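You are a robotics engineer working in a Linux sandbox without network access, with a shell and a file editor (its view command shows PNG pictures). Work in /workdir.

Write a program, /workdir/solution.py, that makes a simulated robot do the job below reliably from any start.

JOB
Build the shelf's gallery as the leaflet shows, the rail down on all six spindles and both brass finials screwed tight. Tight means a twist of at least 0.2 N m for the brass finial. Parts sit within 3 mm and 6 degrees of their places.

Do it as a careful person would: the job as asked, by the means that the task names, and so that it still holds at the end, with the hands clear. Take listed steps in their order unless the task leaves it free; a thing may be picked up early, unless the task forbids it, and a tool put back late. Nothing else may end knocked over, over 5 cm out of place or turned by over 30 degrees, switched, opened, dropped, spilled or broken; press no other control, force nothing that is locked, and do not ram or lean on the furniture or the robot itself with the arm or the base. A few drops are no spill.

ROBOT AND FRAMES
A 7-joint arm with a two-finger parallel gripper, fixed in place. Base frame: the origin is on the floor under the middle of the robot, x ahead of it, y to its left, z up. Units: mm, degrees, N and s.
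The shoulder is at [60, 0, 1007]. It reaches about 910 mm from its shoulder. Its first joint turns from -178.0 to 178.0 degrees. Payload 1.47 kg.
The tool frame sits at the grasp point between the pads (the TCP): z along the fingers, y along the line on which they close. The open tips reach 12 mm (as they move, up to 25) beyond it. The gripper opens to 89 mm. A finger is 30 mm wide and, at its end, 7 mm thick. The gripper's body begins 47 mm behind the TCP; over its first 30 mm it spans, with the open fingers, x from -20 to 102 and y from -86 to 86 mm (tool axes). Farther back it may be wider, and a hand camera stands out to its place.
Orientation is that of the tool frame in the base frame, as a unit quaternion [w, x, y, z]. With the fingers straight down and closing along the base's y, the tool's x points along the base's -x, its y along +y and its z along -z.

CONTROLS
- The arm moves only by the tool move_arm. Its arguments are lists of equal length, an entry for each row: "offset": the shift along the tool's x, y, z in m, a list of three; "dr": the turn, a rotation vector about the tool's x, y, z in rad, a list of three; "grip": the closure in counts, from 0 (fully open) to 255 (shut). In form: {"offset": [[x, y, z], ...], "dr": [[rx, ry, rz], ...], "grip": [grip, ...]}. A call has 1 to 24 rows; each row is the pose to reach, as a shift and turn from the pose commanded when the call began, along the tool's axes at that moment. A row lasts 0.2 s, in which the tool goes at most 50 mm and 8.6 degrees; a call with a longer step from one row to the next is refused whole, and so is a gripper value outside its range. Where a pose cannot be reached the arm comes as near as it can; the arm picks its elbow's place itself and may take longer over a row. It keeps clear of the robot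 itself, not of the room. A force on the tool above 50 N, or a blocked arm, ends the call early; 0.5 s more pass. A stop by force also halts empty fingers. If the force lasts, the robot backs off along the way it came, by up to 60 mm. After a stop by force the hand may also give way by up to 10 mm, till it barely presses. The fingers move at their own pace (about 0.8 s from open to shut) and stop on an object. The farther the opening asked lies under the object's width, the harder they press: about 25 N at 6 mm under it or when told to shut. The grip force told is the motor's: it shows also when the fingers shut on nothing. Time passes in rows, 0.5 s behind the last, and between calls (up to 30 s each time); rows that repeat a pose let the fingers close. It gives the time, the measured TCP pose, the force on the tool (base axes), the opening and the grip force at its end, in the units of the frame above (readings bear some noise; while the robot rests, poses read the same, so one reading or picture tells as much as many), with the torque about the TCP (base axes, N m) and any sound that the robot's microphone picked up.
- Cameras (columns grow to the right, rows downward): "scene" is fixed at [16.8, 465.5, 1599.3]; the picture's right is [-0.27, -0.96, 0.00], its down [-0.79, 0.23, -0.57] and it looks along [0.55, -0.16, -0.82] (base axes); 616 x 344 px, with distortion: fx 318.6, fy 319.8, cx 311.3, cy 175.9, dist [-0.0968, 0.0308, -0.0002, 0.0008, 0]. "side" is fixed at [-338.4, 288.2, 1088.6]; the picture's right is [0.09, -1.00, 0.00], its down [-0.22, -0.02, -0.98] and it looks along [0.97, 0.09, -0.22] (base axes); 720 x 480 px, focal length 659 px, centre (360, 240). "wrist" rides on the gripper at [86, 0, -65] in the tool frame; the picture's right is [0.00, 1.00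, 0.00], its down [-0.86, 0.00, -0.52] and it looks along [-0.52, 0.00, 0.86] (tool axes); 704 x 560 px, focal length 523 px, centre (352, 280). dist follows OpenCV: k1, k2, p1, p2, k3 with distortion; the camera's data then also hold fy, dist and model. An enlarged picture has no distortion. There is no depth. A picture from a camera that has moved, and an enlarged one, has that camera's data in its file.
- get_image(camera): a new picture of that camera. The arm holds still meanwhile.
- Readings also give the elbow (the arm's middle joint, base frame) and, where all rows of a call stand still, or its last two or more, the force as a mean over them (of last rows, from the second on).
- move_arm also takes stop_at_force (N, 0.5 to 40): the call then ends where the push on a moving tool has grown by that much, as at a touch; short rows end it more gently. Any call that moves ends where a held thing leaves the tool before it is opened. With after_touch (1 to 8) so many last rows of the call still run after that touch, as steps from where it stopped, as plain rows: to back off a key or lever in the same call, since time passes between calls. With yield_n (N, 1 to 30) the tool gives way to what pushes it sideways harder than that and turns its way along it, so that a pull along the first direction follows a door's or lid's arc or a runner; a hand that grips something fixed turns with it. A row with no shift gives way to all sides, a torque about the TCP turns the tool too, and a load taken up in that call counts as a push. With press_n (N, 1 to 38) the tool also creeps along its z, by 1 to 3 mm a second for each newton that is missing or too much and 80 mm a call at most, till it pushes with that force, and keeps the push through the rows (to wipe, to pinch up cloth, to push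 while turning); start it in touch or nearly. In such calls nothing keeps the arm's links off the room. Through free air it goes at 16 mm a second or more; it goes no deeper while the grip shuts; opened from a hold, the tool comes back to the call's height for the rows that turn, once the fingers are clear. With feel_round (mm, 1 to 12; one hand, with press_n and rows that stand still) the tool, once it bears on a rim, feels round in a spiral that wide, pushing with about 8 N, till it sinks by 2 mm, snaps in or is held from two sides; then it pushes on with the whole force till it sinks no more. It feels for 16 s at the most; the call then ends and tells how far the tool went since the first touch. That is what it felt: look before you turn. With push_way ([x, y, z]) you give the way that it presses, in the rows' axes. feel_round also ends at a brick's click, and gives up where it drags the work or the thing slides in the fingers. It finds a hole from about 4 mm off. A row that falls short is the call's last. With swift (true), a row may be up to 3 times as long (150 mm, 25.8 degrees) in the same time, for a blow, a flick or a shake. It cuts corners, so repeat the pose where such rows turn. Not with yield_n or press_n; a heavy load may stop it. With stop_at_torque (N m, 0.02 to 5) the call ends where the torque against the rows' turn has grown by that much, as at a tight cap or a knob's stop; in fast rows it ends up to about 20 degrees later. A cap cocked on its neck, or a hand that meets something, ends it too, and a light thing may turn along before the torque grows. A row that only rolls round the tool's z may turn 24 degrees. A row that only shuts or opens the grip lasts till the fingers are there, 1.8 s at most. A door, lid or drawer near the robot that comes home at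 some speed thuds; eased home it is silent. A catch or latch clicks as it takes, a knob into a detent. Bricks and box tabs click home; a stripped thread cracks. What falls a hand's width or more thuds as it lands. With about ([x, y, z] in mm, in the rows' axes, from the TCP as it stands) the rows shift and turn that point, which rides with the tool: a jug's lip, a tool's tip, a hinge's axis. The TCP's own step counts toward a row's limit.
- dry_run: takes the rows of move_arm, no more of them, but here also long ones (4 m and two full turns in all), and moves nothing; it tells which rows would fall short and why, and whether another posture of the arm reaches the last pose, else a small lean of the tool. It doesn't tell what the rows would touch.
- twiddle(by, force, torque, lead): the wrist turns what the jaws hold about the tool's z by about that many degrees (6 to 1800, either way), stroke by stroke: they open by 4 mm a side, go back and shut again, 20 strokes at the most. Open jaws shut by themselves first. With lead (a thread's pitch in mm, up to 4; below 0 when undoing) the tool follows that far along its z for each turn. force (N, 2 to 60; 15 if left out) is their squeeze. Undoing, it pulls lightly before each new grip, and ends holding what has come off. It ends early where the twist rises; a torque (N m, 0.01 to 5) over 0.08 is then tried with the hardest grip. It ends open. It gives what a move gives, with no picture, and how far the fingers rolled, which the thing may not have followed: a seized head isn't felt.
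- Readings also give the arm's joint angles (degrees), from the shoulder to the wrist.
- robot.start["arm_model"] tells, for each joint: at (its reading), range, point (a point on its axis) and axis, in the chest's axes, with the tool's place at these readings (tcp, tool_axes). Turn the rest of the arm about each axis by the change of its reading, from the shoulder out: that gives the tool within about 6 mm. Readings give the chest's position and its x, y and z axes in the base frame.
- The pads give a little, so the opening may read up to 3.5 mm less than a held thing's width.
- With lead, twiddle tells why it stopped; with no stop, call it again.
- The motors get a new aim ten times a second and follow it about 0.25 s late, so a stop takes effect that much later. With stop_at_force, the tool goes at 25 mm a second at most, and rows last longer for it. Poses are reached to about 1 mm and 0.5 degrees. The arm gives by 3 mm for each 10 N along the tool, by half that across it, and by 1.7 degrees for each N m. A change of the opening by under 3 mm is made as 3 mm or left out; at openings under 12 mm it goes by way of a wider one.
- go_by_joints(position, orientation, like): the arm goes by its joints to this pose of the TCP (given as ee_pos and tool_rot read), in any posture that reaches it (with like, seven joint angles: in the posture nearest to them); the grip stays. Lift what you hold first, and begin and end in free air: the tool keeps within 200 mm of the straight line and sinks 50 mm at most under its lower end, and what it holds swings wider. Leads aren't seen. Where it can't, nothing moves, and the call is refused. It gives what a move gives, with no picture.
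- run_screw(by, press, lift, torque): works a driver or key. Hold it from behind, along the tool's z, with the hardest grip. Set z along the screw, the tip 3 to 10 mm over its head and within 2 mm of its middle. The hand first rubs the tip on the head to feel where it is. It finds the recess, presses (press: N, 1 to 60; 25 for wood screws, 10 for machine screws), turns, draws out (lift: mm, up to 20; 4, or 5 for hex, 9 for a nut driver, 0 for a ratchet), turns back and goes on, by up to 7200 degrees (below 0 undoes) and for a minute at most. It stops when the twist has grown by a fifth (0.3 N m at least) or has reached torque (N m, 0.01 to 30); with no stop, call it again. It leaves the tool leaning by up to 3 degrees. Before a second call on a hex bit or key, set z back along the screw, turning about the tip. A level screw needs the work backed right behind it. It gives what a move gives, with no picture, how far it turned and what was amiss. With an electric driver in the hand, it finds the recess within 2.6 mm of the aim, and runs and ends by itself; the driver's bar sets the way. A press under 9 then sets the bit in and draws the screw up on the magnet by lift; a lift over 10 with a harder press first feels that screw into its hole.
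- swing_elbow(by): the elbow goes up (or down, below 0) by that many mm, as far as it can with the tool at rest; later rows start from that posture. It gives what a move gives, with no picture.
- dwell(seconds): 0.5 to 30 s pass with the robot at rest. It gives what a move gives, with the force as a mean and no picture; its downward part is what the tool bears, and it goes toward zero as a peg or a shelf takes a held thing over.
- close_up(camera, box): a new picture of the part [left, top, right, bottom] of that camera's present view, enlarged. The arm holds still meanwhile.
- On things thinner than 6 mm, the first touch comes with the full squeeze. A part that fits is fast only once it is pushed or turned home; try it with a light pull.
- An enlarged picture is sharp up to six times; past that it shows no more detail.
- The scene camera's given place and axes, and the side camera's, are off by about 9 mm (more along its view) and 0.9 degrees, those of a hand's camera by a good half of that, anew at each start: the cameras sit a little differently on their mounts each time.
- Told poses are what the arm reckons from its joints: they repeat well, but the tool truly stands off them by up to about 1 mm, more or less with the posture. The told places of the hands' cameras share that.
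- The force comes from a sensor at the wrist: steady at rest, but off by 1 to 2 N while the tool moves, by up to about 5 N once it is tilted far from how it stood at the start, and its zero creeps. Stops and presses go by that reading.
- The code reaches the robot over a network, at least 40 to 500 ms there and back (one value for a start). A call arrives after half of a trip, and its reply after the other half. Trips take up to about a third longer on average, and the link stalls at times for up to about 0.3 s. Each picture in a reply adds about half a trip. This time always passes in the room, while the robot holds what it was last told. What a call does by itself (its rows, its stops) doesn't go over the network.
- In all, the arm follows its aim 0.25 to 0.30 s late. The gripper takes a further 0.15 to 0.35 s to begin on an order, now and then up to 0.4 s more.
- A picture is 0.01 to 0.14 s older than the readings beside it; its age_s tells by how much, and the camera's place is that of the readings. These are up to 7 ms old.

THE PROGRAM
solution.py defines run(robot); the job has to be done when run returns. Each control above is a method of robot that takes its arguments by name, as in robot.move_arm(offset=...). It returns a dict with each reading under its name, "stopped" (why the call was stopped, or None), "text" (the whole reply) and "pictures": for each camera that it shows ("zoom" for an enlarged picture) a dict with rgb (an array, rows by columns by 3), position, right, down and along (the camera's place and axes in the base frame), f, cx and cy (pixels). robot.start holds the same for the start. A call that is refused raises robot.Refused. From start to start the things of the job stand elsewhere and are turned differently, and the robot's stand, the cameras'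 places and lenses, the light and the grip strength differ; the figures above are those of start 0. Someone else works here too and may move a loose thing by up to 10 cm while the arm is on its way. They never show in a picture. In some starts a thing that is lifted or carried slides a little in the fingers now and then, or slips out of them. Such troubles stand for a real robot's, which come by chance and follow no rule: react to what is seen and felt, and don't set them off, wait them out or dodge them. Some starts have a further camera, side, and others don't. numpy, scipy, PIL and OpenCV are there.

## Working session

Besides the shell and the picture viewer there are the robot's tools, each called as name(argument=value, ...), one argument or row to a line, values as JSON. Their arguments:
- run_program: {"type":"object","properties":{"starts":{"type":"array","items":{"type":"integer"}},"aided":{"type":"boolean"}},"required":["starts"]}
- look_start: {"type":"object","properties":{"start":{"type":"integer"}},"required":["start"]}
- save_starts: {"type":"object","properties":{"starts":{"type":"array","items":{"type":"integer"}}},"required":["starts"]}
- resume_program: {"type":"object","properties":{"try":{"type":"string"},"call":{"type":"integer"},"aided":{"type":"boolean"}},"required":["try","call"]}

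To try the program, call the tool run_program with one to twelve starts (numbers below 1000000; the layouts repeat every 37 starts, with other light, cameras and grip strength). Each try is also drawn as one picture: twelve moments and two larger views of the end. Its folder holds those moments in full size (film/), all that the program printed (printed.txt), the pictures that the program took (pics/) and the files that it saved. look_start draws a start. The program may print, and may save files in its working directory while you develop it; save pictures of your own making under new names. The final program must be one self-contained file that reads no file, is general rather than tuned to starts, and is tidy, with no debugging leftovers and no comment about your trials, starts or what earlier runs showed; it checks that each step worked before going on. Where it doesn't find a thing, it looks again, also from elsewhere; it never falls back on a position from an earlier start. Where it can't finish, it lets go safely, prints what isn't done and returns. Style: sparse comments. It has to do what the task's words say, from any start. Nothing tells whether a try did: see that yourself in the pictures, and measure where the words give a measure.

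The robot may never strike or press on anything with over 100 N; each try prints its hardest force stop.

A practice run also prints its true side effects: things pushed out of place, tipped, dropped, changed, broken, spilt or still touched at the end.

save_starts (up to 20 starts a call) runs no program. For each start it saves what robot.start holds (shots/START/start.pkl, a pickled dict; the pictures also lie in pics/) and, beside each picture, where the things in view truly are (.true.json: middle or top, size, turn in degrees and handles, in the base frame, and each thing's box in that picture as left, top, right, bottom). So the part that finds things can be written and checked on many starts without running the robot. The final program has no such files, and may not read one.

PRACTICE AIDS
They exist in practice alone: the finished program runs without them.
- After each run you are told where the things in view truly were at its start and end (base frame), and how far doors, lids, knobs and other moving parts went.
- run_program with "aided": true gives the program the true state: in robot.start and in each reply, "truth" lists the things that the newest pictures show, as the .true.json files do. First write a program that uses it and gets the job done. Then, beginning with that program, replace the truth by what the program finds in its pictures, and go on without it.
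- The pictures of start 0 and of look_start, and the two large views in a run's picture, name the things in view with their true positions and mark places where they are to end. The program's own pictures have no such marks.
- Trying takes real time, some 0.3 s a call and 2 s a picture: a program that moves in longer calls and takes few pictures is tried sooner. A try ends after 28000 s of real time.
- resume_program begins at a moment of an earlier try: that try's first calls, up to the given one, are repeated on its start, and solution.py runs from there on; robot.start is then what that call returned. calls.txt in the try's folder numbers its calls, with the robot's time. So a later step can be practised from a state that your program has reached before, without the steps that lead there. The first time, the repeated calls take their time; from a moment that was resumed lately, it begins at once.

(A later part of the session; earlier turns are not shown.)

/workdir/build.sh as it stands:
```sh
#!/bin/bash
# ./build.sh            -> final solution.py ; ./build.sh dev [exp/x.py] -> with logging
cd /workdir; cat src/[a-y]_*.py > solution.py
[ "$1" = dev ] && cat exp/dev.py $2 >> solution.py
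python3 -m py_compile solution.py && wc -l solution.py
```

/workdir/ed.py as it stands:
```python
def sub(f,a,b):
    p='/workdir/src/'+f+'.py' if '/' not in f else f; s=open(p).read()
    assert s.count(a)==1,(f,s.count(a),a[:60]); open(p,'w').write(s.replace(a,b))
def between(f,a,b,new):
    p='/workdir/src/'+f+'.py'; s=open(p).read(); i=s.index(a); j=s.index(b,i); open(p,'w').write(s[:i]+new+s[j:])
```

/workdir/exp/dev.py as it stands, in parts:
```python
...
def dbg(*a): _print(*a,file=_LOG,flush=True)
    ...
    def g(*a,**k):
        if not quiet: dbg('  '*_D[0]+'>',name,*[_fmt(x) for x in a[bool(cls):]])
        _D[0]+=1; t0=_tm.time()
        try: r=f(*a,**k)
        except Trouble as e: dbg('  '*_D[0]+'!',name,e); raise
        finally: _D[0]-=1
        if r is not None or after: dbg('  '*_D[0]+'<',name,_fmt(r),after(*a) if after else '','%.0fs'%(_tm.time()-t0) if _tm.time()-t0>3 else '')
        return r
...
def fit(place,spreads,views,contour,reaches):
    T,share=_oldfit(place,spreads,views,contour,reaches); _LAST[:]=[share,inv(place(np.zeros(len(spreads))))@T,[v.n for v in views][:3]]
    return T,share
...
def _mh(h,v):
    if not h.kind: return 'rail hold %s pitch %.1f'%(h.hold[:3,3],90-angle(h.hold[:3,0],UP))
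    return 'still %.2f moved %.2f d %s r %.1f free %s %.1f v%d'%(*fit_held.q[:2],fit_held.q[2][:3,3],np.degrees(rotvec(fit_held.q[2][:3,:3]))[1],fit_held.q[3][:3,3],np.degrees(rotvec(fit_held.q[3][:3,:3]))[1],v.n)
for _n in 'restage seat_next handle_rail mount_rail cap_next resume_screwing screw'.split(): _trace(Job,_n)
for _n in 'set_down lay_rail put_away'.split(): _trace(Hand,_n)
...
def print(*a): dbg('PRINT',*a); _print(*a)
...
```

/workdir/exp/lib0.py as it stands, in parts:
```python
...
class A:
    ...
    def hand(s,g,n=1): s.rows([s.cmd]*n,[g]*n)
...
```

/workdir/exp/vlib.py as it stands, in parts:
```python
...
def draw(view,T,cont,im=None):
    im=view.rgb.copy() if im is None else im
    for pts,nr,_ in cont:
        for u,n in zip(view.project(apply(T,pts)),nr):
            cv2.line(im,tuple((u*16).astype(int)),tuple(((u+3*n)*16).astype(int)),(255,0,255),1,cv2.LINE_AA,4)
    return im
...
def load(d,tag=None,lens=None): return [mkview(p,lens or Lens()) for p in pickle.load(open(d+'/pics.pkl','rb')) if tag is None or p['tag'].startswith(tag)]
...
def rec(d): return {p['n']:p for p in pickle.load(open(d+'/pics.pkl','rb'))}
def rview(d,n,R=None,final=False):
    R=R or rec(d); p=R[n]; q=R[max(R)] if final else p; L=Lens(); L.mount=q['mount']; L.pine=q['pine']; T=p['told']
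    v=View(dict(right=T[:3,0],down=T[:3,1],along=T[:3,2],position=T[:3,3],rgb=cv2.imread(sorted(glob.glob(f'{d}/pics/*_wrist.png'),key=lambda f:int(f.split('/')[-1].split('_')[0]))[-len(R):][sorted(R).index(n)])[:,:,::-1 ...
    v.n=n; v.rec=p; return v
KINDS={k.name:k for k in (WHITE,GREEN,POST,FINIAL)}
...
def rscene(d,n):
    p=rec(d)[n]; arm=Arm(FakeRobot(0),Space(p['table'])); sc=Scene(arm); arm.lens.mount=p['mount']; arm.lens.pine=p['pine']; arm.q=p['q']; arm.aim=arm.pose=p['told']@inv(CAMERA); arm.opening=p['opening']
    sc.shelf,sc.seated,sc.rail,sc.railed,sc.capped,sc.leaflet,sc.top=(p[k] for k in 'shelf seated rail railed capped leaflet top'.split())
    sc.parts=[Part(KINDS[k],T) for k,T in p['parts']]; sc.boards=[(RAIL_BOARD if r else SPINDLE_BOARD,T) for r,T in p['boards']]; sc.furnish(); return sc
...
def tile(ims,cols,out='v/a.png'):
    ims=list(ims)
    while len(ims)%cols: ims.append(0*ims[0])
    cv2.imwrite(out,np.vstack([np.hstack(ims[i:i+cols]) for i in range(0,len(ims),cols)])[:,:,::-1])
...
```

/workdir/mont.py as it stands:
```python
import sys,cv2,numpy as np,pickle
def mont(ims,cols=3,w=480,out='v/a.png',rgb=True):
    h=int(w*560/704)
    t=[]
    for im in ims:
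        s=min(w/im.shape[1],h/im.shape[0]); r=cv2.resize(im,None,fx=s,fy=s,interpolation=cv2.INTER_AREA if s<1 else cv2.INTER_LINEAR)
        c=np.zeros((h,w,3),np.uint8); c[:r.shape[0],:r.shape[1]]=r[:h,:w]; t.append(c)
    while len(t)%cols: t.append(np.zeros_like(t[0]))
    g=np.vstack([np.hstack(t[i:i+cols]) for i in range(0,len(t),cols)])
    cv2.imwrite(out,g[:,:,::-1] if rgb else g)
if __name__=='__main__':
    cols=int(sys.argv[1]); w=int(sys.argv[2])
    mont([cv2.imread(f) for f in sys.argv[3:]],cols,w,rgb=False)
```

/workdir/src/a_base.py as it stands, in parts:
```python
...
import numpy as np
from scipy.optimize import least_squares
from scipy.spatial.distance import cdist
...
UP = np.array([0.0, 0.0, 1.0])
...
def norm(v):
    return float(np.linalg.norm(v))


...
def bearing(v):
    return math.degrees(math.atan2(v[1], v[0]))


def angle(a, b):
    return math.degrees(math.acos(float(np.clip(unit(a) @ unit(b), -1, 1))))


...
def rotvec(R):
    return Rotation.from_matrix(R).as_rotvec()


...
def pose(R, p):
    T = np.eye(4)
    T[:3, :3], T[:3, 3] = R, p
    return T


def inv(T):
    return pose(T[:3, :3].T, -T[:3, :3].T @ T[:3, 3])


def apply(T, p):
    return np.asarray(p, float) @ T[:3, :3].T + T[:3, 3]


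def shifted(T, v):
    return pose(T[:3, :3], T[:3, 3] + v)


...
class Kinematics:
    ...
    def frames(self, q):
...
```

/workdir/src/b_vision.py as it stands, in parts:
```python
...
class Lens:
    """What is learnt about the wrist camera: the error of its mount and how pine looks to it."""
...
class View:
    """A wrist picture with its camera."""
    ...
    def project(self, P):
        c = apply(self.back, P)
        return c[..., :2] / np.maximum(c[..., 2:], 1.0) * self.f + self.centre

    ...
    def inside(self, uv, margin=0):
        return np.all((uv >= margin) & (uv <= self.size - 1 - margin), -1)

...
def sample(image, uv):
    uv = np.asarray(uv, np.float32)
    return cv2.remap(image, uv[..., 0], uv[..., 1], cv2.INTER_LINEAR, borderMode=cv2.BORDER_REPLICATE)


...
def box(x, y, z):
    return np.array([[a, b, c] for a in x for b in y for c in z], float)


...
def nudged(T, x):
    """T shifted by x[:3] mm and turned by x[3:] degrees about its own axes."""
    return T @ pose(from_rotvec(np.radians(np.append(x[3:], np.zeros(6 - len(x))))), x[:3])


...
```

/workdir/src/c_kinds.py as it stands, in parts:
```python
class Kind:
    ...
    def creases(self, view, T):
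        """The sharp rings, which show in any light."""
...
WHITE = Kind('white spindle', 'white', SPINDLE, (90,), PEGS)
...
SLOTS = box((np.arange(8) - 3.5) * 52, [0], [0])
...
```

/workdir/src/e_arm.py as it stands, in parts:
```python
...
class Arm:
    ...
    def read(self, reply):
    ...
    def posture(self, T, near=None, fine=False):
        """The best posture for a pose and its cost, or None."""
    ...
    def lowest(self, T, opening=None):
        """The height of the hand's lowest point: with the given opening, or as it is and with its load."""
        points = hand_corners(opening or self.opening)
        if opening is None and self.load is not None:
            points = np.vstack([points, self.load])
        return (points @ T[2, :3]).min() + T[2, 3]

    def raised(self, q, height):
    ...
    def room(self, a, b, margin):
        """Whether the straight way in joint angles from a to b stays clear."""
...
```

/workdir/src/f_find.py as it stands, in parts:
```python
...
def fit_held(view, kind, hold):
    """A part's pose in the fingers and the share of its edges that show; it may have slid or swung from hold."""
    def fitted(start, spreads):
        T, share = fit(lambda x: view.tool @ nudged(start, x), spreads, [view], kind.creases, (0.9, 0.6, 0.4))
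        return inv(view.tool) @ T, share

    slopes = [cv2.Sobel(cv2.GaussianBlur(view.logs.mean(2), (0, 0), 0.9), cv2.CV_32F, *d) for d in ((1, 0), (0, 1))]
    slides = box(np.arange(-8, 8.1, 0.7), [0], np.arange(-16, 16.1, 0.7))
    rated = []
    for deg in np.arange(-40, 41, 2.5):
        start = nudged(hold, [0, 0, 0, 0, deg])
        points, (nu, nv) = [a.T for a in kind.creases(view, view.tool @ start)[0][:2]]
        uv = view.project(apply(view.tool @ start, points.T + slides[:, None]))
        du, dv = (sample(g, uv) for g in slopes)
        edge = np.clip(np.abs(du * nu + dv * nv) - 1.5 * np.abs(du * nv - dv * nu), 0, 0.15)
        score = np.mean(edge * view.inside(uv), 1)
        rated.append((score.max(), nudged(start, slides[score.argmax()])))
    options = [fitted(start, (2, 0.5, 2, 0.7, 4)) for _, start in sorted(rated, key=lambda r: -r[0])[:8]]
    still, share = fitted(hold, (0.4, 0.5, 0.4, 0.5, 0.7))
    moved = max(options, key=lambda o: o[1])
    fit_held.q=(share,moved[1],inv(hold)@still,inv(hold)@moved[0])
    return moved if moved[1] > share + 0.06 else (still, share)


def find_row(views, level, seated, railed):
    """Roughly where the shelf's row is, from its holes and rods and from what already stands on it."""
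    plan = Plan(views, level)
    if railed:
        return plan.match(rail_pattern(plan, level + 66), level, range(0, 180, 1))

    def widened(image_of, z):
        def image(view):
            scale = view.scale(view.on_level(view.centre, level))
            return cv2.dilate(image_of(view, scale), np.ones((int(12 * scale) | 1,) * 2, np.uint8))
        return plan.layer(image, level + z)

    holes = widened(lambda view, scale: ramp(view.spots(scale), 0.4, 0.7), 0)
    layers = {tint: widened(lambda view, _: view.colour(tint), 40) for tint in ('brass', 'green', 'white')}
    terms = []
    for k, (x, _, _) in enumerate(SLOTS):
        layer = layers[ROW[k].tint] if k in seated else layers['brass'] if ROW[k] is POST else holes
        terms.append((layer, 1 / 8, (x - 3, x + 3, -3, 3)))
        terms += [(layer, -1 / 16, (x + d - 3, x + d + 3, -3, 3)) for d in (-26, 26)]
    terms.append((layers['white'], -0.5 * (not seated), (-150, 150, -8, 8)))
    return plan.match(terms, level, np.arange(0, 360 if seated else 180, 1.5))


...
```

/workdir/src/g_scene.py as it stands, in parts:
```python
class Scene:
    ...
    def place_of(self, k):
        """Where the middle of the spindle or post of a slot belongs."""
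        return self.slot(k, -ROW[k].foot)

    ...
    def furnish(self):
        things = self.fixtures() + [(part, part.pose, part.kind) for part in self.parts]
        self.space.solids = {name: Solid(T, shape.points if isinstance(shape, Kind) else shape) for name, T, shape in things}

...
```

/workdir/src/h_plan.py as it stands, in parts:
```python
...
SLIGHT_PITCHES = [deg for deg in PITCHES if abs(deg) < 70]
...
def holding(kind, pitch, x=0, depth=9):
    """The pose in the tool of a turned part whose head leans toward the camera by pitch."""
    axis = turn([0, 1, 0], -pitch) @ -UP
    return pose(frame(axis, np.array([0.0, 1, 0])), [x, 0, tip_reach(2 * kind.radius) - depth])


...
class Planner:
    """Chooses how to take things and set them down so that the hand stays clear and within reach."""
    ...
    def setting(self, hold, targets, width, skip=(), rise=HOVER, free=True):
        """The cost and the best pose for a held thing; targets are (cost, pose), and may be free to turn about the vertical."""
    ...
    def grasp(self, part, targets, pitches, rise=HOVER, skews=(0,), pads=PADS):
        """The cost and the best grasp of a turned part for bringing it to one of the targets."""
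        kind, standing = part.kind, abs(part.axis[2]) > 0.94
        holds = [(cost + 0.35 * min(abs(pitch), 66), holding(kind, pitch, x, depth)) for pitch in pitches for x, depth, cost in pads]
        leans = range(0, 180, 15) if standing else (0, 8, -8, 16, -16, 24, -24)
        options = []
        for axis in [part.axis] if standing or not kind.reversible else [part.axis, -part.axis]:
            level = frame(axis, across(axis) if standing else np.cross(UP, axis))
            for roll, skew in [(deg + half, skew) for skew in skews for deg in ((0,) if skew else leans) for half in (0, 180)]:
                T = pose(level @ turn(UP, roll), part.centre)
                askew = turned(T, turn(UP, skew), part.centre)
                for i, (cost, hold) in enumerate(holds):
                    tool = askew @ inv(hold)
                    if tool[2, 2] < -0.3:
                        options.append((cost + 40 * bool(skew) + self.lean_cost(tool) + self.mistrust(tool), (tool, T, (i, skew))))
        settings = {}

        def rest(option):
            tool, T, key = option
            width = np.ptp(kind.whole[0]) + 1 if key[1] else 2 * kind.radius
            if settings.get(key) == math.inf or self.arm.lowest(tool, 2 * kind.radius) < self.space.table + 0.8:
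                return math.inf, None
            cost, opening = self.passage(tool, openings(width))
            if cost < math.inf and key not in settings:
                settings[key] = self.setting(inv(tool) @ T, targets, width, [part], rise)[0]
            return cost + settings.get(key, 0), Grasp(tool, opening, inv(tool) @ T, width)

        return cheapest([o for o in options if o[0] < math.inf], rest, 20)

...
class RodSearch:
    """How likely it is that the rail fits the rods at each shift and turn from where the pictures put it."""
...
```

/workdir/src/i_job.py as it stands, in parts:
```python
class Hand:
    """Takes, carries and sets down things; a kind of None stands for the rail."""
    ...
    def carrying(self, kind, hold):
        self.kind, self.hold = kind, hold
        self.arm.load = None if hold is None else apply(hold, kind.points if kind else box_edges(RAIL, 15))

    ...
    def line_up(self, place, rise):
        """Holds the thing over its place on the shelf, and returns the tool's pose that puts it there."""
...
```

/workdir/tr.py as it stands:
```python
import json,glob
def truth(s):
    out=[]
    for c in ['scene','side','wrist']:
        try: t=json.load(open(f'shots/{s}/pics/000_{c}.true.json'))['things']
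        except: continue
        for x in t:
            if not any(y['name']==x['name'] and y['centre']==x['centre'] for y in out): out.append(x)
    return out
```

```bash
cd /workdir && W=170 ./lg 025_start1 | grep -n "PRINT" | head; W=170 ./lg 025_start1 | awk '/PRINT/{n++} {a[NR]=$0} n==1&&!d{for(i=NR-22;i<=NR;i++)print a[i]; d=1; print "......"} n==2&&!e{for(i=NR-14;i<=NR;i++)print a[i]; e=1}'
```

```text
20:PRINT looking again: the arm was stopped: the held thing left the tool; the commanded pose is now the measured one
165:PRINT looking again: the post does not stand in its place
197:PRINT looking again: a white spindle is missing
212:PRINT looking again: a white spindle is missing
222:PRINT looking again: the white spindle is not where it was
236:PRINT looking again: a white spindle is missing
250:PRINT looking again: a white spindle is missing
252:PRINT not done: white spindle 5 is not in its place; the rail is not down; finial 1 is not tight; finial 2 is not tight



< calibrate (T[ 1.3 -0.2 -3.1] z[-0.01 -0.    1.  ] T[491.8 372.6 761.6] z[0. 0. 1.] 0.22)  
< fit_rail (T[392.6 262.4 763.1] z[0.04 0.02 1.  ] 0.84)  12s
< take_stock None table 739.6 rail T[392.6 262.4 763.1] z[0.04 0.02 1.  ] boards 3 leaflet True parts green spindle@[764.5  41.2 788.6]/0 post@[331.3 620.6 777.3]/1 green
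> handle_rail
< fit_rail (T[392.7 262.7 763. ] z[-0. -0.  1.] 0.79)  8s
< inspect_rail None T[392.7 262.7 763. ] z[-0. -0.  1.] 27s
< rail_grasp (35.69 G(psi0 lean0 x0 z18 open36.0 w22))  
> seat_next
< inspect white spindle@[707.5  82.  786.8]/0 share 0.85 d [ 0.01 -0.01 -0.02] r [ 0.03 -0.    0.  ] [43, 45] 9s
< grasp (10.02 G(psi0 lean0 x0 z16 open29.9 w16))  
#46 2  p [674.  172.3 874.2] F [ 0.2  0.4 -0.5] w 29.6 
hover fit share 0.89 d [ 0.24 -0.17  1.32] r [-0.13  0.31  0.  ] [50]
#51 1  p [707.9  82.3 858.4] F [-0.1  0.2  0. ] w 29.6 
#52 16 {'sf': 4.0} p [707.8  82.3 804.5] F [ 0.  -0.1  0.2] w 29.6 
#53 2  p [707.9  82.4 804.6] F [-0.1  0.   0.2] w 16.0 
#54 8  p [707.7  81.8 859.1] F [ 0.2  0.  -0.1] w 16.0 
#57 go_by_joints   p [ 715.1  202.6 1106. ] F [-2.7 -0.8  8.4] w 0.0 the held thing left the tool; the commanded pose is now the measured one
! line_up the arm was stopped: the held thing left the tool; the commanded pose is now the measured one
! seat_next the arm was stopped: the held thing left the tool; the commanded pose is now the measured one
PRINT looking again: the arm was stopped: the held thing left the tool; the commanded pose is now the measured one
......
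#285 10 {'press_n': 6, 'push_way': [-0.7759982764262494, 0.0035194183831443663, 0.6307252085203962], 'yield_n': 1} p [613.1 232.3 864.8] F [-0.1  2.   1.1] w 2
#286 19 {'sf': 5} p [612.4 231.5 843.9] F [-0.8 -0.2 -0.5] w 22.8 stopped in row 6: TOUCH
#287 14 {'sf': 15} p [612.7 231.3 903.9] F [-0.8 -0.2 -0.3] w 22.8 
< measure_hold False still 0.94 moved 1.00 d [-0.13 -0.05 -0.06] r -0.2 free [-1.52 -0.05 -0.17] 2.8 v289 
< track_shelf True share 1.00 d [ 3.61 -3.55  0.29] r [ 0.    0.   -0.97] [289] 
#290 1  p [610.3 221.  902.6] F [-0.5  0.   0. ] w 22.8 
#291 10 {'sf': 3} p [610.  220.8 882.5] F [-0.6  0.1  0.8] w 22.8 stopped in row 9: TOUCH
#292 10 {'press_n': 6, 'push_way': [-0.7445215110200577, 0.004360258072636627, 0.6675842327072357], 'feel_round': 4} p [611.6 231.8 819.7] F [-0.8 -0.1 -0.1] w
#293 9 {'sf': 5} p [611.7 231.7 802.1] F [-1.2 -0.3  1.1] w 22.8 stopped in row 9: TOUCH
#294 2  p [611.7 231.7 802. ] F [-0.8 -0.1  0.4] w 30.8 
#295 5  p [611.7 232.1 877.7] F [-0.9 -0.3  0.1] w 30.8 
standing post None share 0.09 d [-0.72  0.77 -0.69] r [-3.76 -3.13 -0.  ] [296]
standing post None share 0.18 d [-1.59 -3.01 -3.29] r [-5.38 -0.18 -0.  ] [299, 301]
! seat_next the post does not stand in its place
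PRINT looking again: the post does not stand in its place
```

```bash
cd /workdir && W=200 ./lg 025_start1 | sed -n 136,152p; W=170 ./lg 025_start1 | sed -n 166,172p;  cat > /tmp/a.py <<'E'
exec(open('exp/vlib.py').read())
d='runs/025_start1'; R=rec(d); print(sorted(R)[55:75])
ims=[]
for n in [n for n in sorted(R) if 276<=n<=301]:
    v=rview(d,n,R); p=R[n]; im=v.rgb
    if p['hold'] is not None: T=v.tool@p['hold']; im=draw(v,T,KINDS[p['kind']].creases(v,T))
    ims.append(cv2.resize(im,None,fx=.7,fy=.7)); 
    S=p['shelf']; print(n,S[:3,3],bearing(S[:3,0]),[(t['centre'],t['yaw']) for t in p['truth'] if 'pine' in t['name'] or 'post' in t['name']])
tile(ims,3)
E
python3 /tmp/a.py
```

```text
> seat_next
< inspect post@[878.3 146.  777. ]/0 share 0.89 d [ 0.02 -0.02 -0.03] r [-0.01 -0.03  0.  ] [263, 268] 10s
< grasp (59.59 G(psi36 lean36 x-0 z16 open38 w24))  
#269 2  p [808.8 213.  863.1] F [ 0.4  0.3 -0.6] w 37.6 
hover fit share 0.94 d [ 0.08 -0.04  0.3 ] r [0.01 0.11 0.  ] [273]
#274 1  p [869.  143.4 844.9] F [0.2 0.5 0.2] w 37.6 
#275 16 {'sf': 4.0} p [869.3 143.6 790.2] F [0.3 0.4 0.1] w 37.6 
#276 2  p [869.3 143.7 790.3] F [0.3 0.5 0.4] w 22.8 
#277 8  p [868.6 143.4 845.9] F [ 0.5  0.5 -0.4] w 22.8 
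< measure_hold True still 0.91 moved 0.98 d [-0.44 -0.42 -0.32] r -0.1 free [ 6.18 -0.28  0.46] -14.9 v280 
< track_shelf True share 1.00 d [-0.28  0.06  0.33] r [ 0.  0. -0.] [280] 
< measure_hold False still 0.96 moved 0.98 d [-0.02 -0.03 -0.01] r -0.0 free [ 1.03 -0.02 -0.11] -2.2 v282 
< track_shelf True share 1.00 d [ 0.2  -0.15  0.31] r [ 0.    0.   -0.02] [282] 
#283 1  p [612.4 229.4 901.8] F [-0.9 -0.3 -0.1] w 22.8 
#284 10 {'sf': 3} p [612.7 230.2 877.2] F [-1.   0.6  0.2] w 22.8 stopped in row 10: TOUCH
#285 10 {'press_n': 6, 'push_way': [-0.7759982764262494, 0.0035194183831443663, 0.6307252085203962], 'yield_n': 1} p [613.1 232.3 864.8] F [-0.1  2.   1.1] w 22.8 
#286 19 {'sf': 5} p [612.4 231.5 843.9] F [-0.8 -0.2 -0.5] w 22.8 stopped in row 6: TOUCH
> put_away
#302 13 {'sf': 8} p [591.6 133.8 932.1] F [-1.   0.   0.2] w 30.8 
> survey
< track_shelf True share 0.72 d [ 1.68 -1.74  0.07] r [ 0.    0.   -0.38] [304, 306, 308] 
< audit None seated [0, 1, 2, 3, 5, 6] railed False capped set() 
< fit_rail (T[392.5 262.3 763.7] z[0.07 0.04 1.  ] 0.89)  3s
< take_stock None table 739.6 rail T[392.5 262.3 763.7] z[0.07 0.04 1.  ] boards 3 leaflet True parts post@[607.6 249.9 790.2]/0 finial@[105.5 606.6 751.7]/93 finial@[7
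[137, 139, 143, 152, 158, 160, 163, 168, 177, 183, 185, 188, 193, 202, 208, 210, 212, 214, 217, 221]
280 [491.97 372.69 762.07] -48.99047263395854 [([519.0, 396.0, 791.0], -49.0), ([373.0, 510.0, 790.0], -157.0), ([611.0, 236.0, 893.0], 76.0)]
282 [491.84 372.94 761.96] -48.9950913393357 [([519.0, 396.0, 791.0], -49.0), ([373.0, 510.0, 790.0], -157.0), ([610.0, 242.0, 894.0], 106.0)]
289 [491.85 372.7  761.94] -49.01328979868942 [([519.0, 390.0, 791.0], -50.0), ([375.0, 507.0, 790.0], -158.0), ([610.0, 242.0, 894.0], 106.0)]
296 [491.54 367.64 761.92] -49.98799052078491 [([519.0, 388.0, 791.0], -50.0), ([376.0, 506.0, 790.0], -159.0), ([608.0, 251.0, 790.0], 105.0)]
299 [491.54 367.64 761.92] -49.98799052078491 [([519.0, 388.0, 791.0], -50.0), ([376.0, 506.0, 790.0], -159.0), ([608.0, 251.0, 790.0], 105.0)]
301 [491.54 367.64 761.92] -49.98799052078491 [([519.0, 388.0, 791.0], -50.0), ([376.0, 506.0, 790.0], -159.0), ([608.0, 251.0, 790.0], 105.0)]
```

View /workdir/v/a.png

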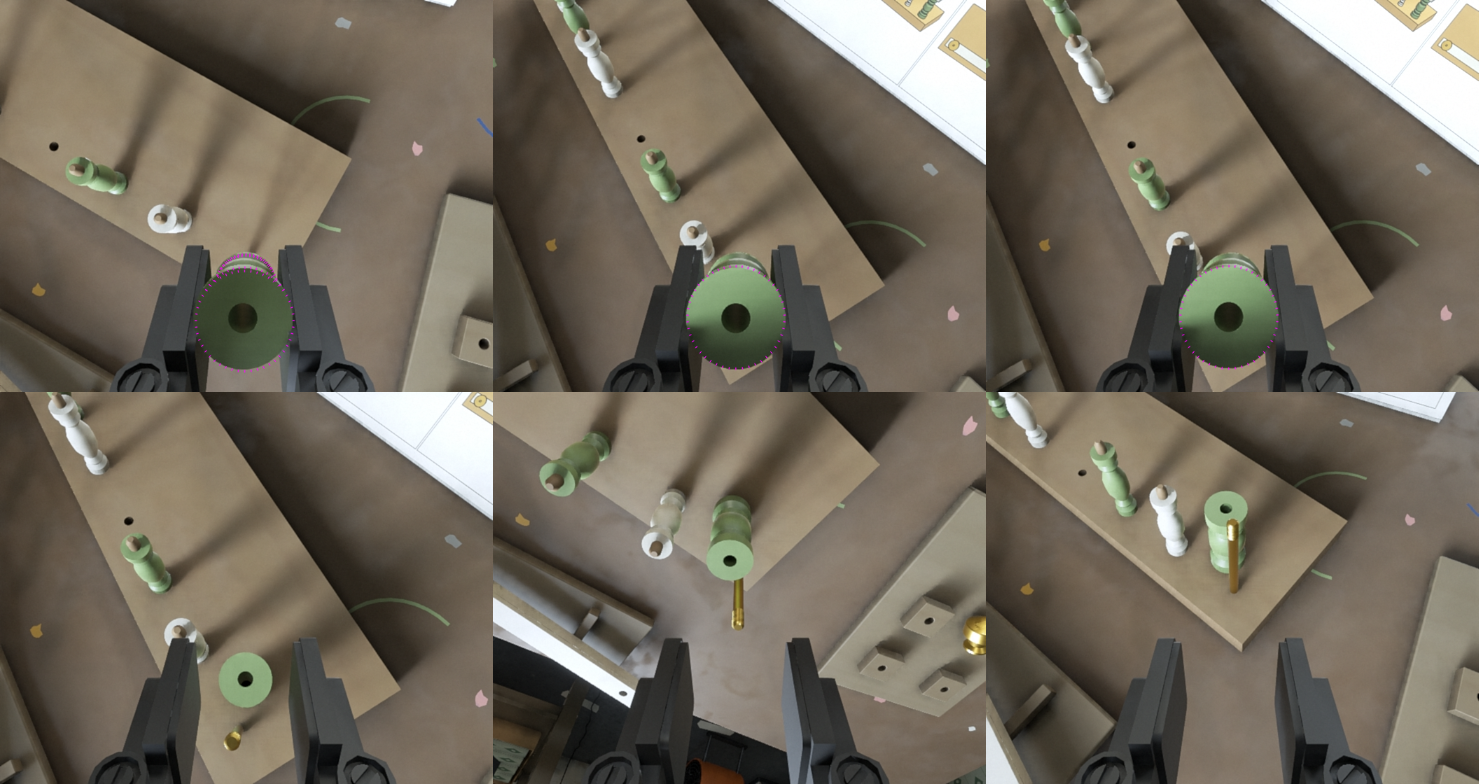

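```bash
cd /workdir && sed -i 's/^from scipy.optimize import least_squares/from scipy.ndimage import gaussian_filter\nfrom scipy.optimize import least_squares/' src/a_base.py && grep -n "^def fit" -A42 src/b_vision.py; grep -h "measure_hold" runs/02[0-5]_*/log.txt | grep still | awk '{s=$5; m=$7; if (s<0.93 || $3=="True") print}' | cut -c1-140 | sed 's/^ *< measure_hold//' | sort -k3 -n | head -40; grep -h "measure_hold" runs/02[0-5]_*/log.txt | grep -c still; nproc
```

```text
185:def fit(place, spreads, views, contour, reaches):
186-    """Moves a model's contours onto the pictures' edges.
187-
188-    place(x) is the model's pose and spreads the range expected of x; contour(view, T) lists
189-    (points, normals, tint); reaches are the search ranges in mm. Returns the pose and the
190-    share of the contour that lies on an edge.
191-    """
192-    x = np.zeros(len(spreads))
193-    prior = np.diag(1 / np.square(np.array(spreads, float)))
194-    for reach in list(reaches) + [None]:
195-        T = place(x)
196-        nearby = [T] + [place(x + d) for d in np.eye(len(x)) * 1e-3]
197-        misses, slopes, weights, hits = [], [], [], []
198-        for view in views:
199-            for points, normals, tint in contour(view, T):
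200-                if len(points) < 3:
201-                    continue
202-                uv = np.array([view.project(apply(M, points)) for M in nearby])
203-                scale = view.scale(apply(T, points.mean(0)))
204-                pixels = max((reach or reaches[-1]) * scale, 2.0)
205-                offset, strength = find_edges(view, uv[0], normals, tint, pixels)
206-                spread = max(0.3 * pixels, 0.6)
207-                misses.append(offset / spread)
208-                slopes.append(np.sum((uv[1:] - uv[0]) * normals, 2).T / 1e-3 / spread)
209-                weights.append(0.3 * ramp(strength, 0.02, 0.1))
210-                hits.append((np.abs(offset) < max(1.0, 0.35 * scale)) & (strength > 0.03))
211-        if not hits:
212-            return T, 0.0
213-        if reach is None:
214-            return T, np.concatenate(hits).sum() / max(sum(map(len, hits)), 12)
215-        r, J, weight = np.concatenate(misses), np.vstack(slopes), np.concatenate(weights)
216-        move = np.zeros(len(x))
217-        for soft in (4.0, 3.0, 2.0, 1.6, 1.6):
218-            w = weight / (1 + ((J @ move - r) / soft) ** 2) ** 2
219-            move = np.linalg.solve(J.T @ (J * w[:, None]) + prior, J.T @ (w * r) - prior @ x)
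220-        x += move
221-
222-
223-def nudged(T, x):
224-    """T shifted by x[:3] mm and turned by x[3:] degrees about its own axes."""
225-    return T @ pose(from_rotvec(np.radians(np.append(x[3:], np.zeros(6 - len(x))))), x[:3])
226-
227-
 False still 0.27 moved 0.85 d [0.22 0.2  0.26] r 0.3 free [ 2.64  0.14 -0.05] 0.1 v110 
 False still 0.32 moved 0.85 d [-0.09 -0.15 -0.23] r 0.2 free [ 1.62 -0.21  2.19] 3.2 v273 
 False still 0.33 moved 0.76 d [-0.33  0.19 -0.05] r 0.4 free [ 2.06  0.24 -1.15] 0.2 v127 
 False still 0.33 moved 0.81 d [-0.16  0.   -0.24] r -0.2 free [ 1.12 -0.69 -3.4 ] 2.4 v391 
 False still 0.34 moved 0.88 d [ 0.25 -0.21  0.28] r 0.2 free [ 1.87 -0.86 -0.04] -0.1 v134 
 False still 0.35 moved 0.78 d [-0.06  0.27 -0.43] r 0.0 free [-0.69  0.33 -2.41] 1.6 v427 
 False still 0.36 moved 0.81 d [-0.04 -0.34 -0.07] r -0.6 free [ 2.92 -0.3  -0.74] 0.4 v512 
 False still 0.37 moved 0.89 d [ 0.54 -0.2   0.27] r -0.8 free [ 1.34 -0.13  1.41] 0.6 v223 
 False still 0.38 moved 0.76 d [-0.1  -0.37 -0.38] r -0.2 free [-2.06  0.12  1.79] 1.2 v751 
 False still 0.40 moved 0.80 d [0.09 0.21 0.09] r -0.3 free [1.37 0.13 0.49] 0.1 v773 
 False still 0.41 moved 0.88 d [ 0.18  0.07 -0.02] r 0.5 free [ 0.9  -0.5  -1.85] 1.9 v281 
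 False still 0.47 moved 0.89 d [0.24 0.26 0.52] r -0.0 free [1.58 0.31 1.82] -2.2 v493 
 False still 0.49 moved 0.74 d [ 0.1  -0.58  0.04] r -0.1 free [-3.07 -0.16 -1.69] -1.9 v361 
 True still 0.52 moved 0.60 d [ 0.04 -0.04 -0.14] r -0.2 free [-4.62 -0.03 -0.44] -3.3 v330 
 False still 0.53 moved 0.78 d [-0.04  0.05  0.48] r 0.3 free [-1.66  0.03  0.63] 2.3 v425 
 False still 0.57 moved 0.81 d [-0.41 -0.38 -0.84] r 0.7 free [ 1.13 -0.48 -1.22] -0.6 v313 
 False still 0.62 moved 0.82 d [ 0.67 -0.16  0.35] r -1.3 free [ 2.4  -0.6  -0.61] 1.4 v103 
 False still 0.65 moved 0.41 d [-0.17  1.07 -0.1 ] r 0.3 free [2.57 0.08 0.77] -17.1 v358 
 False still 0.68 moved 0.71 d [-0.48 -0.48 -0.87] r -0.1 free [-1.87 -0.57 -0.74] -1.0 v352 
 False still 0.68 moved 0.86 d [-0.05 -0.45 -0.24] r 0.3 free [ 1.58 -0.38 -0.62] -0.8 v305 
 False still 0.69 moved 0.80 d [-0.05  0.07 -0.19] r 0.1 free [-0.99 -0.06 -0.33] 5.1 v434 
 False still 0.70 moved 0.73 d [-0.2  -0.37  0.24] r 0.2 free [-0.6   0.17  0.21] 0.4 v365 
 False still 0.71 moved 0.80 d [-0.14 -0.19  0.22] r 0.7 free [-0.64 -0.04  0.14] 2.4 v374 
 False still 0.72 moved 0.72 d [-0.25  0.37 -0.23] r 0.1 free [-1.82  0.33  1.51] -0.9 v222 
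 False still 0.72 moved 0.81 d [-0.03  0.76 -0.56] r -0.2 free [ 1.7   0.76 -0.93] -0.5 v374 
 True still 0.72 moved 0.88 d [ 0.32 -0.28 -0.28] r -0.0 free [0.84 0.   1.89] 27.0 v648 
 False still 0.73 moved 0.73 d [-0.19  0.65 -0.76] r 0.0 free [-0.75  0.68 -0.7 ] 3.5 v480 
 False still 0.73 moved 0.77 d [ 0.   -0.01 -0.01] r -0.1 free [-1.4  -0.04  1.78] -0.9 v518 
 False still 0.73 moved 0.82 d [-0.51 -0.25  0.44] r 0.7 free [-0.39 -0.26  0.67] 0.9 v728 
 False still 0.73 moved 0.87 d [-0.16  0.35  0.74] r 0.8 free [-0.51  0.42  0.68] 2.0 v484 
 False still 0.75 moved 0.76 d [-0.12 -0.16 -0.58] r 0.1 free [ 0.05 -0.16 -0.87] 0.2 v222 
 False still 0.75 moved 0.76 d [0.51 0.36 0.18] r 0.2 free [0.53 0.35 0.14] 0.2 v198 
 False still 0.75 moved 0.77 d [ 0.2  -0.17  0.14] r -0.1 free [ 0.36 -0.17 -0.01] 0.0 v129 
 False still 0.76 moved 0.77 d [ 0.07 -0.07 -0.25] r -0.2 free [ 0.64 -0.03 -0.88] 0.2 v167 
 False still 0.76 moved 0.80 d [0.63 0.15 0.37] r -0.5 free [ 1.38  0.17 -0.03] 1.8 v311 
 False still 0.76 moved 0.81 d [-0.01 -0.02  0.01] r 0.1 free [ 0.06 -0.11  0.1 ] 0.8 v453 
 False still 0.76 moved 0.85 d [0.48 0.46 0.5 ] r -0.5 free [ 1.55  0.62 -0.16] 2.2 v444 
 False still 0.77 moved 0.75 d [ 0.68 -0.54 -0.06] r 0.1 free [ 0.82 -0.54 -0.26] 0.2 v198 
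 False still 0.77 moved 0.78 d [-0.07 -0.51 -0.24] r -0.3 free [ 0.24 -0.51 -0.56] -0.2 v129 
 False still 0.77 moved 0.78 d [-0.89  0.41 -0.29] r 0.2 free [-0.92  0.42 -0.27] 0.2 v335 
146
2
```

```bash
cd /workdir && cat > exp/held.py <<'E'
exec(open('exp/vlib.py').read())
out=[]
for d in sorted(glob.glob('runs/02[2-5]_*')):
    R=rec(d)
    for n,p in R.items():
        if p['hold'] is None or p['kind'] is None: continue
        K=KINDS[p['kind']]; v=rview(d,n,R); v=View(dict(right=p['told'][:3,0],down=p['told'][:3,1],along=p['told'][:3,2],position=p['told'][:3,3],rgb=v.rgb,f=p['f'],cx=p['centre'][0]+.5,cy=p['centre'][1]+.5),(lambda L:(setattr(L,'mount',p['mount']),setattr(L,'pine',p['pine']),L)[2])(Lens()),p['opening'])
        hold=p['hold']; C=(v.tool@hold)[:3,3]
        ts=[t for t in p['truth'] if K.name.split()[-1] in t['name'] and 'board' not in t['name'] and norm(np.array(t['centre'])-C)<20]
        if not ts: continue
        def fitted(start, spreads):
            T, share = fit(lambda x: v.tool @ nudged(start, x), spreads, [v], K.creases, (0.9, 0.6, 0.4))
            return inv(v.tool) @ T, share, len(K.creases(v,T)[0][0])
        view,kind=v,K
        slopes = [cv2.Sobel(cv2.GaussianBlur(view.logs.mean(2), (0, 0), 0.9), cv2.CV_32F, *dd) for dd in ((1, 0), (0, 1))]
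        slides = box(np.arange(-8, 8.1, 0.7), [0], np.arange(-16, 16.1, 0.7))
        rated = []
        for deg in np.arange(-40, 41, 2.5):
            start = nudged(hold, [0, 0, 0, 0, deg])
            points, (nu, nv) = [a.T for a in kind.creases(view, view.tool @ start)[0][:2]]
            uv = view.project(apply(view.tool @ start, points.T + slides[:, None]))
            du, dv = (sample(g, uv) for g in slopes)
            edge = np.clip(np.abs(du * nu + dv * nv) - 1.5 * np.abs(du * nv - dv * nu), 0, 0.15)
            score = np.mean(edge * view.inside(uv), 1)
            rated.append((score.max(), nudged(start, slides[score.argmax()]),deg))
        opts=[fitted(hold,(0.4, 0.5, 0.4, 0.5, 0.7))]+[fitted(s,(2, 0.5, 2, 0.7, 4)) for _,s,_ in rated]
        out.append(dict(d=d,n=n,kind=K.name,tool=v.tool,hold=hold,truth=ts[0],opts=opts,scores=[r[0] for r in rated]))
pickle.dump(out,open('exp/held.pkl','wb')); print(len(out))
E
time python3 exp/held.py
cat > /tmp/a.py <<'E'
exec(open('exp/vlib.py').read())
H=pickle.load(open('exp/held.pkl','rb'))
def old(h):
    o=h['opts']; top=np.argsort(h['scores'])[::-1][:8]; m=max((o[i+1] for i in top),key=lambda x:x[1]); return m if m[1]>o[0][1]+0.06 else o[0]
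for h in H:
    T=h['tool']@old(h)[0]; tilt=angle(T[:3,2],UP); D=inv(h['hold'])@old(h)[0]
    e=T[:3,3]-h['truth']['centre']; psi=math.degrees(math.atan2(h['hold'][0,2],-h['hold'][2,2]))
    if abs(tilt-h['truth']['tilt'])>2.5 or norm(e[:2])>2.8: print(h['d'][5:],h['n'],h['kind'],'psi %.0f tilt %.1f true %s'%(psi,tilt,h['truth']['tilt']),e,'still %.2f n%d chosen %.2f n%d'%(*h['opts'][0][1:],*old(h)[1:]),D[:3,3])
E
python3 /tmp/a.py
```

```text
145
024_start0 374 finial psi -42 tilt 9.5 true 9 [-0.36 -3.78  2.47] still 0.72 n100 chosen 0.81 n100 [ 1.7   0.76 -0.93]
024_start5 305 finial psi -36 tilt 9.2 true 10 [-3.38  0.4   1.8 ] still 0.68 n100 chosen 0.86 n101 [ 1.58 -0.38 -0.62]
024_start5 354 finial psi -105 tilt 104.2 true 104 [-0.25 -2.98 -1.05] still 0.79 n112 chosen 0.79 n112 [ 0.59 -0.58  0.03]
025_start1 280 post psi 36 tilt 14.9 true 0 [-2.73 -6.75  0.58] still 0.91 n100 chosen 0.98 n48 [ 6.18 -0.28  0.46]
025_start1 282 post psi 51 tilt 0.1 true 15 [ 0.54 -6.98 -1.22] still 0.96 n48 chosen 0.96 n48 [-0.02 -0.03 -0.01]
025_start1 289 post psi 51 tilt 2.6 true 14 [ 0.13 -5.48 -1.  ] still 0.94 n48 chosen 1.00 n48 [-1.52 -0.05 -0.17]
025_start12 103 green spindle psi 0 tilt 1.5 true 1 [-3.4   0.05 -1.38] still 0.62 n126 chosen 0.82 n128 [ 2.4  -0.6  -0.61]
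025_start12 273 post psi -42 tilt 3.1 true 178 [-2.32  0.79  0.57] still 0.32 n214 chosen 0.85 n194 [ 1.62 -0.21  2.19]
025_start12 439 finial psi -22 tilt 0.3 true 1 [-2.76  0.61  3.39] still 0.83 n110 chosen 0.83 n110 [-0.38 -0.37 -0.72]
025_start16 287 finial psi 54 tilt 2.8 true 0 [0.33 0.32 3.53] still 0.82 n65 chosen 0.93 n61 [ 0.76 -0.27  0.42]
025_start23 247 post psi 60 tilt 0.2 true 180 [ 0.2  -0.36  0.14] still 0.87 n134 chosen 0.87 n134 [ 0.35 -0.37 -0.22]
025_start23 345 finial psi -105 tilt 104.6 true 105 [-2.82 -0.59 -1.51] still 0.84 n112 chosen 0.84 n112 [ 0.24 -0.04  0.02]
025_start23 413 finial psi -90 tilt 105.1 true 105 [ 0.12 -3.92 -1.5 ] still 0.90 n121 chosen 0.90 n121 [ 0.07 -0.24  0.  ]
025_start23 434 finial psi -42 tilt 15.1 true 12 [-0.18 -0.15  2.94] still 0.69 n99 chosen 0.80 n99 [-0.99 -0.06 -0.33]
025_start30 648 finial psi 66 tilt 17.1 true 10 [0.33 1.96 5.38] still 0.72 n89 chosen 0.88 n49 [0.84 0.   1.89]
025_start7 330 finial psi 143 tilt 107.3 true 103 [-0.39  1.71 -6.21] still 0.52 n83 chosen 0.60 n87 [-4.62 -0.03 -0.44]
real	1m16.532s
user	1m17.869s
sys	0m1.634s
```

```bash
cd /workdir && cat > /tmp/a.py <<'E'
exec(open('exp/vlib.py').read())
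H=pickle.load(open('exp/held.pkl','rb'))
def new(h,c,k,pw):
    o=h['opts']; ev=lambda x:x[2]*(x[1]-c); sc=np.array(h['scores'])*np.array([x[2] for x in o[1:]])**pw
    top=np.argsort(sc)[::-1][:8]; m=max((o[i+1] for i in top),key=ev); return m if ev(m)>ev(o[0])+k*o[0][2] else o[0]
for c,k,pw in [(0.5,0.06,0),(0.5,0.06,0.5),(0.4,0.06,0.5),(0.5,0.09,0.5),(0.6,0.06,0.5)]:
  print(c,k,pw); es=[]
  for h in H:
    if h['d'].endswith('start1') and h['n'] in (282,289): h=dict(h); 
    r=new(h,c,k,pw); T=h['tool']@r[0]; tilt=angle(T[:3,2],UP); D=inv(h['hold'])@r[0]
    e=T[:3,3]-h['truth']['centre']; psi=math.degrees(math.atan2(h['hold'][0,2],-h['hold'][2,2]))
    tt=h['truth']['tilt']; tt=180-tt if tt>170 else tt; es.append(abs(tilt-tt))
    if abs(tilt-tt)>2.5: print('  ',h['d'][5:],h['n'],h['kind'],'psi %.0f tilt %.1f true %s'%(psi,tilt,h['truth']['tilt']),e,'still %.2f n%d chosen %.2f n%d'%(*h['opts'][0][1:],*r[1:]),D[:3,3])
  print(np.mean(es))
E
python3 /tmp/a.py
```

```text
0.5 0.06 0
   024_start0 244 post psi 42 tilt 4.2 true 0 [0.22 1.42 0.6 ] still 1.00 n48 chosen 0.92 n76 [-1.57  0.22 -0.25]
   025_start16 287 finial psi 54 tilt 2.8 true 0 [0.33 0.32 3.53] still 0.82 n65 chosen 0.93 n61 [ 0.76 -0.27  0.42]
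   025_start23 434 finial psi -42 tilt 15.1 true 12 [-0.18 -0.15  2.94] still 0.69 n99 chosen 0.80 n99 [-0.99 -0.06 -0.33]
   025_start30 675 finial psi 60 tilt 6.6 true 10 [0.48 1.83 3.97] still 0.77 n75 chosen 0.89 n70 [-0.05  0.21 -0.5 ]
   025_start7 330 finial psi 143 tilt 107.3 true 103 [-0.39  1.71 -6.21] still 0.52 n83 chosen 0.60 n87 [-4.62 -0.03 -0.44]
0.5720736909294007
0.5 0.06 0.5
   024_start0 244 post psi 42 tilt 4.2 true 0 [0.22 1.42 0.6 ] still 1.00 n48 chosen 0.92 n76 [-1.57  0.22 -0.25]
   025_start16 287 finial psi 54 tilt 2.8 true 0 [0.33 0.32 3.53] still 0.82 n65 chosen 0.93 n61 [ 0.76 -0.27  0.42]
   025_start23 434 finial psi -42 tilt 15.3 true 12 [-0.15  0.25  3.03] still 0.69 n99 chosen 0.79 n99 [-1.39 -0.13 -0.31]
   025_start24 361 finial psi -48 tilt 11.6 true 7 [-0.3  -1.19  1.98] still 0.49 n100 chosen 0.71 n117 [-1.2  -0.46 -2.09]
   025_start30 675 finial psi 60 tilt 6.6 true 10 [0.48 1.83 3.97] still 0.77 n75 chosen 0.89 n70 [-0.05  0.21 -0.5 ]
0.5768491587064216
0.4 0.06 0.5
   024_start0 244 post psi 42 tilt 4.2 true 0 [0.22 1.42 0.6 ] still 1.00 n48 chosen 0.92 n76 [-1.57  0.22 -0.25]
   025_start16 287 finial psi 54 tilt 2.8 true 0 [0.33 0.32 3.53] still 0.82 n65 chosen 0.93 n61 [ 0.76 -0.27  0.42]
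   025_start23 434 finial psi -42 tilt 15.3 true 12 [-0.15  0.25  3.03] still 0.69 n99 chosen 0.79 n99 [-1.39 -0.13 -0.31]
   025_start24 361 finial psi -48 tilt 11.6 true 7 [-0.3  -1.19  1.98] still 0.49 n100 chosen 0.71 n117 [-1.2  -0.46 -2.09]
   025_start30 675 finial psi 60 tilt 6.6 true 10 [0.48 1.83 3.97] still 0.77 n75 chosen 0.89 n70 [-0.05  0.21 -0.5 ]
0.5798635146502119
0.5 0.09 0.5
   024_start0 244 post psi 42 tilt 4.2 true 0 [0.22 1.42 0.6 ] still 1.00 n48 chosen 0.92 n76 [-1.57  0.22 -0.25]
   025_start16 287 finial psi 54 tilt 2.8 true 0 [0.33 0.32 3.53] still 0.82 n65 chosen 0.93 n61 [ 0.76 -0.27  0.42]
   025_start23 434 finial psi -42 tilt 15.3 true 12 [-0.15  0.25  3.03] still 0.69 n99 chosen 0.79 n99 [-1.39 -0.13 -0.31]
   025_start24 361 finial psi -48 tilt 11.6 true 7 [-0.3  -1.19  1.98] still 0.49 n100 chosen 0.71 n117 [-1.2  -0.46 -2.09]
0.5621425938236317
0.6 0.06 0.5
   024_start0 244 post psi 42 tilt 4.2 true 0 [0.22 1.42 0.6 ] still 1.00 n48 chosen 0.92 n76 [-1.57  0.22 -0.25]
   025_start16 287 finial psi 54 tilt 2.8 true 0 [0.33 0.32 3.53] still 0.82 n65 chosen 0.93 n61 [ 0.76 -0.27  0.42]
   025_start23 434 finial psi -42 tilt 15.3 true 12 [-0.15  0.25  3.03] still 0.69 n99 chosen 0.79 n99 [-1.39 -0.13 -0.31]
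   025_start30 675 finial psi 60 tilt 6.6 true 10 [0.48 1.83 3.97] still 0.77 n75 chosen 0.89 n70 [-0.05  0.21 -0.5 ]
0.5531311306165564
```

```bash
cd /workdir && cat > /tmp/e.py <<'E'
from ed import *
between('f_find','''    def fitted(start, spreads):
        T, share = fit(lambda x: view.tool @ nudged(start, x), spreads, [view], kind.creases''','    slopes = [cv2.Sobel','''    def fitted(start, spreads):
        T, share = fit(lambda x: view.tool @ nudged(start, x), spreads, [view], kind.creases, (0.9, 0.6, 0.4))
        return inv(view.tool) @ T, share, (share - 0.5) * len(kind.creases(view, T)[0][0])

''')
between('f_find','    still, share = fitted(hold, (0.4','def find_row','''    still, moved = fitted(hold, (0.4, 0.5, 0.4, 0.5, 0.7)), max(options, key=lambda o: o[2])
    return moved[:2] if moved[1] > still[1] + 0.06 and moved[2] > still[2] else still[:2]


''')
sub('/workdir/exp/dev.py',"""    return 'still %.2f moved %.2f d %s r %.1f free %s %.1f v%d'%(*fit_held.q[:2],fit_held.q[2][:3,3],np.degrees(rotvec(fit_held.q[2][:3,:3]))[1],fit_held.q[3][:3,3],np.degrees(rotvec(fit_held.q[3][:3,:3]))[1],v.n)
""","""    return 'share %.2f d %s r %.1f v%d'%(_FH[0],_FH[1][:3,3],np.degrees(rotvec(_FH[1][:3,:3]))[1],v.n)
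_FH=[0,0]; _oldfh=fit_held
def fit_held(view,kind,hold):
    r=_oldfh(view,kind,hold); _FH[:]=[r[1],inv(hold)@r[0]]; return r
_oldroute=Arm.route
def _route(self,goal):
    r=_oldroute(self,goal)
    if self.load is not None and len(r)>1: dbg('  '*_D[0]+'route',[int(self.lowest(self.model.frames(q)[0,-1])-self.space.table) for q in [self.q]+r],'turn %.0f'%np.abs(goal-self.q).max())
    return r
Arm.route=_route
_oldlearn=RodSearch.learn
def _learn(self,rail,missed): dbg('  '*_D[0]+'rods',(apply(rail,SLOTS[::7])-SLOTS[::7]).ravel(),missed); _oldlearn(self,rail,missed)
RodSearch.learn=_learn
""")
sub('h_plan',"        holds = [(cost + 0.35 * min(abs(pitch), 66), holding(kind, pitch, x, depth)) for pitch in pitches for x, depth, cost in pads]\n",
"""        # With its head toward the camera, a part's lean in the fingers is hard to measure.
        holds = [(cost + 0.35 * min(abs(pitch), 66) + 10 * (30 < pitch < 66), holding(kind, pitch, x, depth))
                 for pitch in pitches for x, depth, cost in pads]
""")
E
python3 /tmp/e.py
cat > /tmp/a.py <<'E'
exec(open('exp/vlib.py').read())
sc=rscene('runs/025_start1',50); arm=sc.arm; pl=Planner(sc); hand=Hand(pl)
part=min(sc.parts,key=lambda p:norm(p.centre-[707,82,787])); _,g=pl.grasp(part,[(0,sc.place_of(6))],SLIGHT_PITCHES,33)
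sc.parts.remove(part); sc.furnish(); hand.carrying(part.kind,g.hold); hand.width=16; arm.opening=16
arm.aim=arm.pose=shifted(g.tool,55*UP); arm.q=arm.posture(arm.aim,arm.q,True)[0]
for k in (6,4,3):
  _,target=pl.setting(g.hold,[(0,sc.place_of(k))],16,(),30); T=shifted(target@inv(g.hold),30*UP); goal=arm.posture(T,fine=True)[0]
  print(arm.q,goal,T[:3,3])
  for h in (80,100,120,150,200,290):
    a,b=(arm.raised(q,sc.space.table+h) for q in (arm.q,goal)); print(h,arm.room(arm.q,a,12),arm.room(b,goal,12),arm.room(a,b,12),np.abs(a-arm.q).max(),np.abs(b-goal).max())
E
python3 /tmp/a.py
```

```text
[ 7.61 42.2  -0.57 74.32  0.43 63.48  7.  ] [27.86 30.1   0.14 98.05 -0.09 51.85 17.  ] [577.09 274.56 836.42]
80 True True False 1.8569882193297786 4.755933820355935
100 True True False 4.553371375104902 7.49679674028139
120 True True True 7.380876655930848 10.306198975278974
150 True True True 11.905488629487351 14.65046007213418
200 True True True 20.509593481337518 22.274126258046124
290 True True True 33.33463105451062 37.889567070702185
[ 7.61 42.2  -0.57 74.32  0.43 63.48  7.  ] [ 38.55  27.55  -0.41 102.12   0.25  50.33  -3.  ] [508.82 353.02 836.42]
80 True True False 1.8569882193297786 4.840327450495089
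100 True True False 4.553371375104902 7.61912923083532
120 True True True 7.380876655930848 10.458837828098545
150 True True True 11.905488629487351 14.831678303777174
200 True True True 20.509593481337518 22.44432578688278
290 True True True 33.33463105451062 37.67113482329898
[ 7.61 42.2  -0.57 74.32  0.43 63.48  7.  ] [ 44.25  27.51  -0.97 102.18   0.58  50.31   2.  ] [474.69 392.25 836.42]
80 True True False 1.8569882193297786 4.841701863898443
100 True True True 4.553371375104902 7.621141868270385
120 True True True 7.380876655930848 10.461382644763908
150 True True True 11.905488629487351 14.834790057213901
200 True True True 20.509593481337518 22.44760172942903
290 True True True 33.33463105451062 37.670200875363754
```

```bash
cd /workdir && sed -n 46,60p runs/025_start1/calls.txt | tr '\n' ';'; echo; cat > exp/x.py <<'E'
_oldjump=Arm.jump
def _jump(self,q,T=None,split=True):
    dbg('JUMP',self.q,'->',q,self.model.frames(q)[0,-1][:3,3]); _oldjump(self,q,T,split); dbg('  at',self.q,self.pose[:3,3])
Arm.jump=_jump
class _Done(Exception): pass
def main(job):
    scene,hand,arm=job.scene,job.hand,job.arm
    part=min(scene.parts,key=lambda p:norm(p.centre-[707,82,787])); scene.parts.remove(part); scene.furnish()
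    hand.carrying(WHITE,holding(WHITE,0)); hand.width=16; arm.counts=255
    hand.line_up(scene.place_of(6),30)
E
python3 resume.py 025_start1 50 exp/x.py 54
```

```text
46 91.7 s move_arm;47 92.5 s go_by_joints;48 95.6 s go_by_joints;49 96.5 s go_by_joints;50 96.5 s get_image;51 97.4 s move_arm;52 101.3 s move_arm;53 102.7 s move_arm;54 104.9 s move_arm;55 105.9 s go_by_joints;56 107.1 s go_by_joints;57 107.9 s go_by_joints;58 110.1 s move_arm;59 111.8 s go_by_joints;60 111.9 s get_image;
2198 solution.py
```

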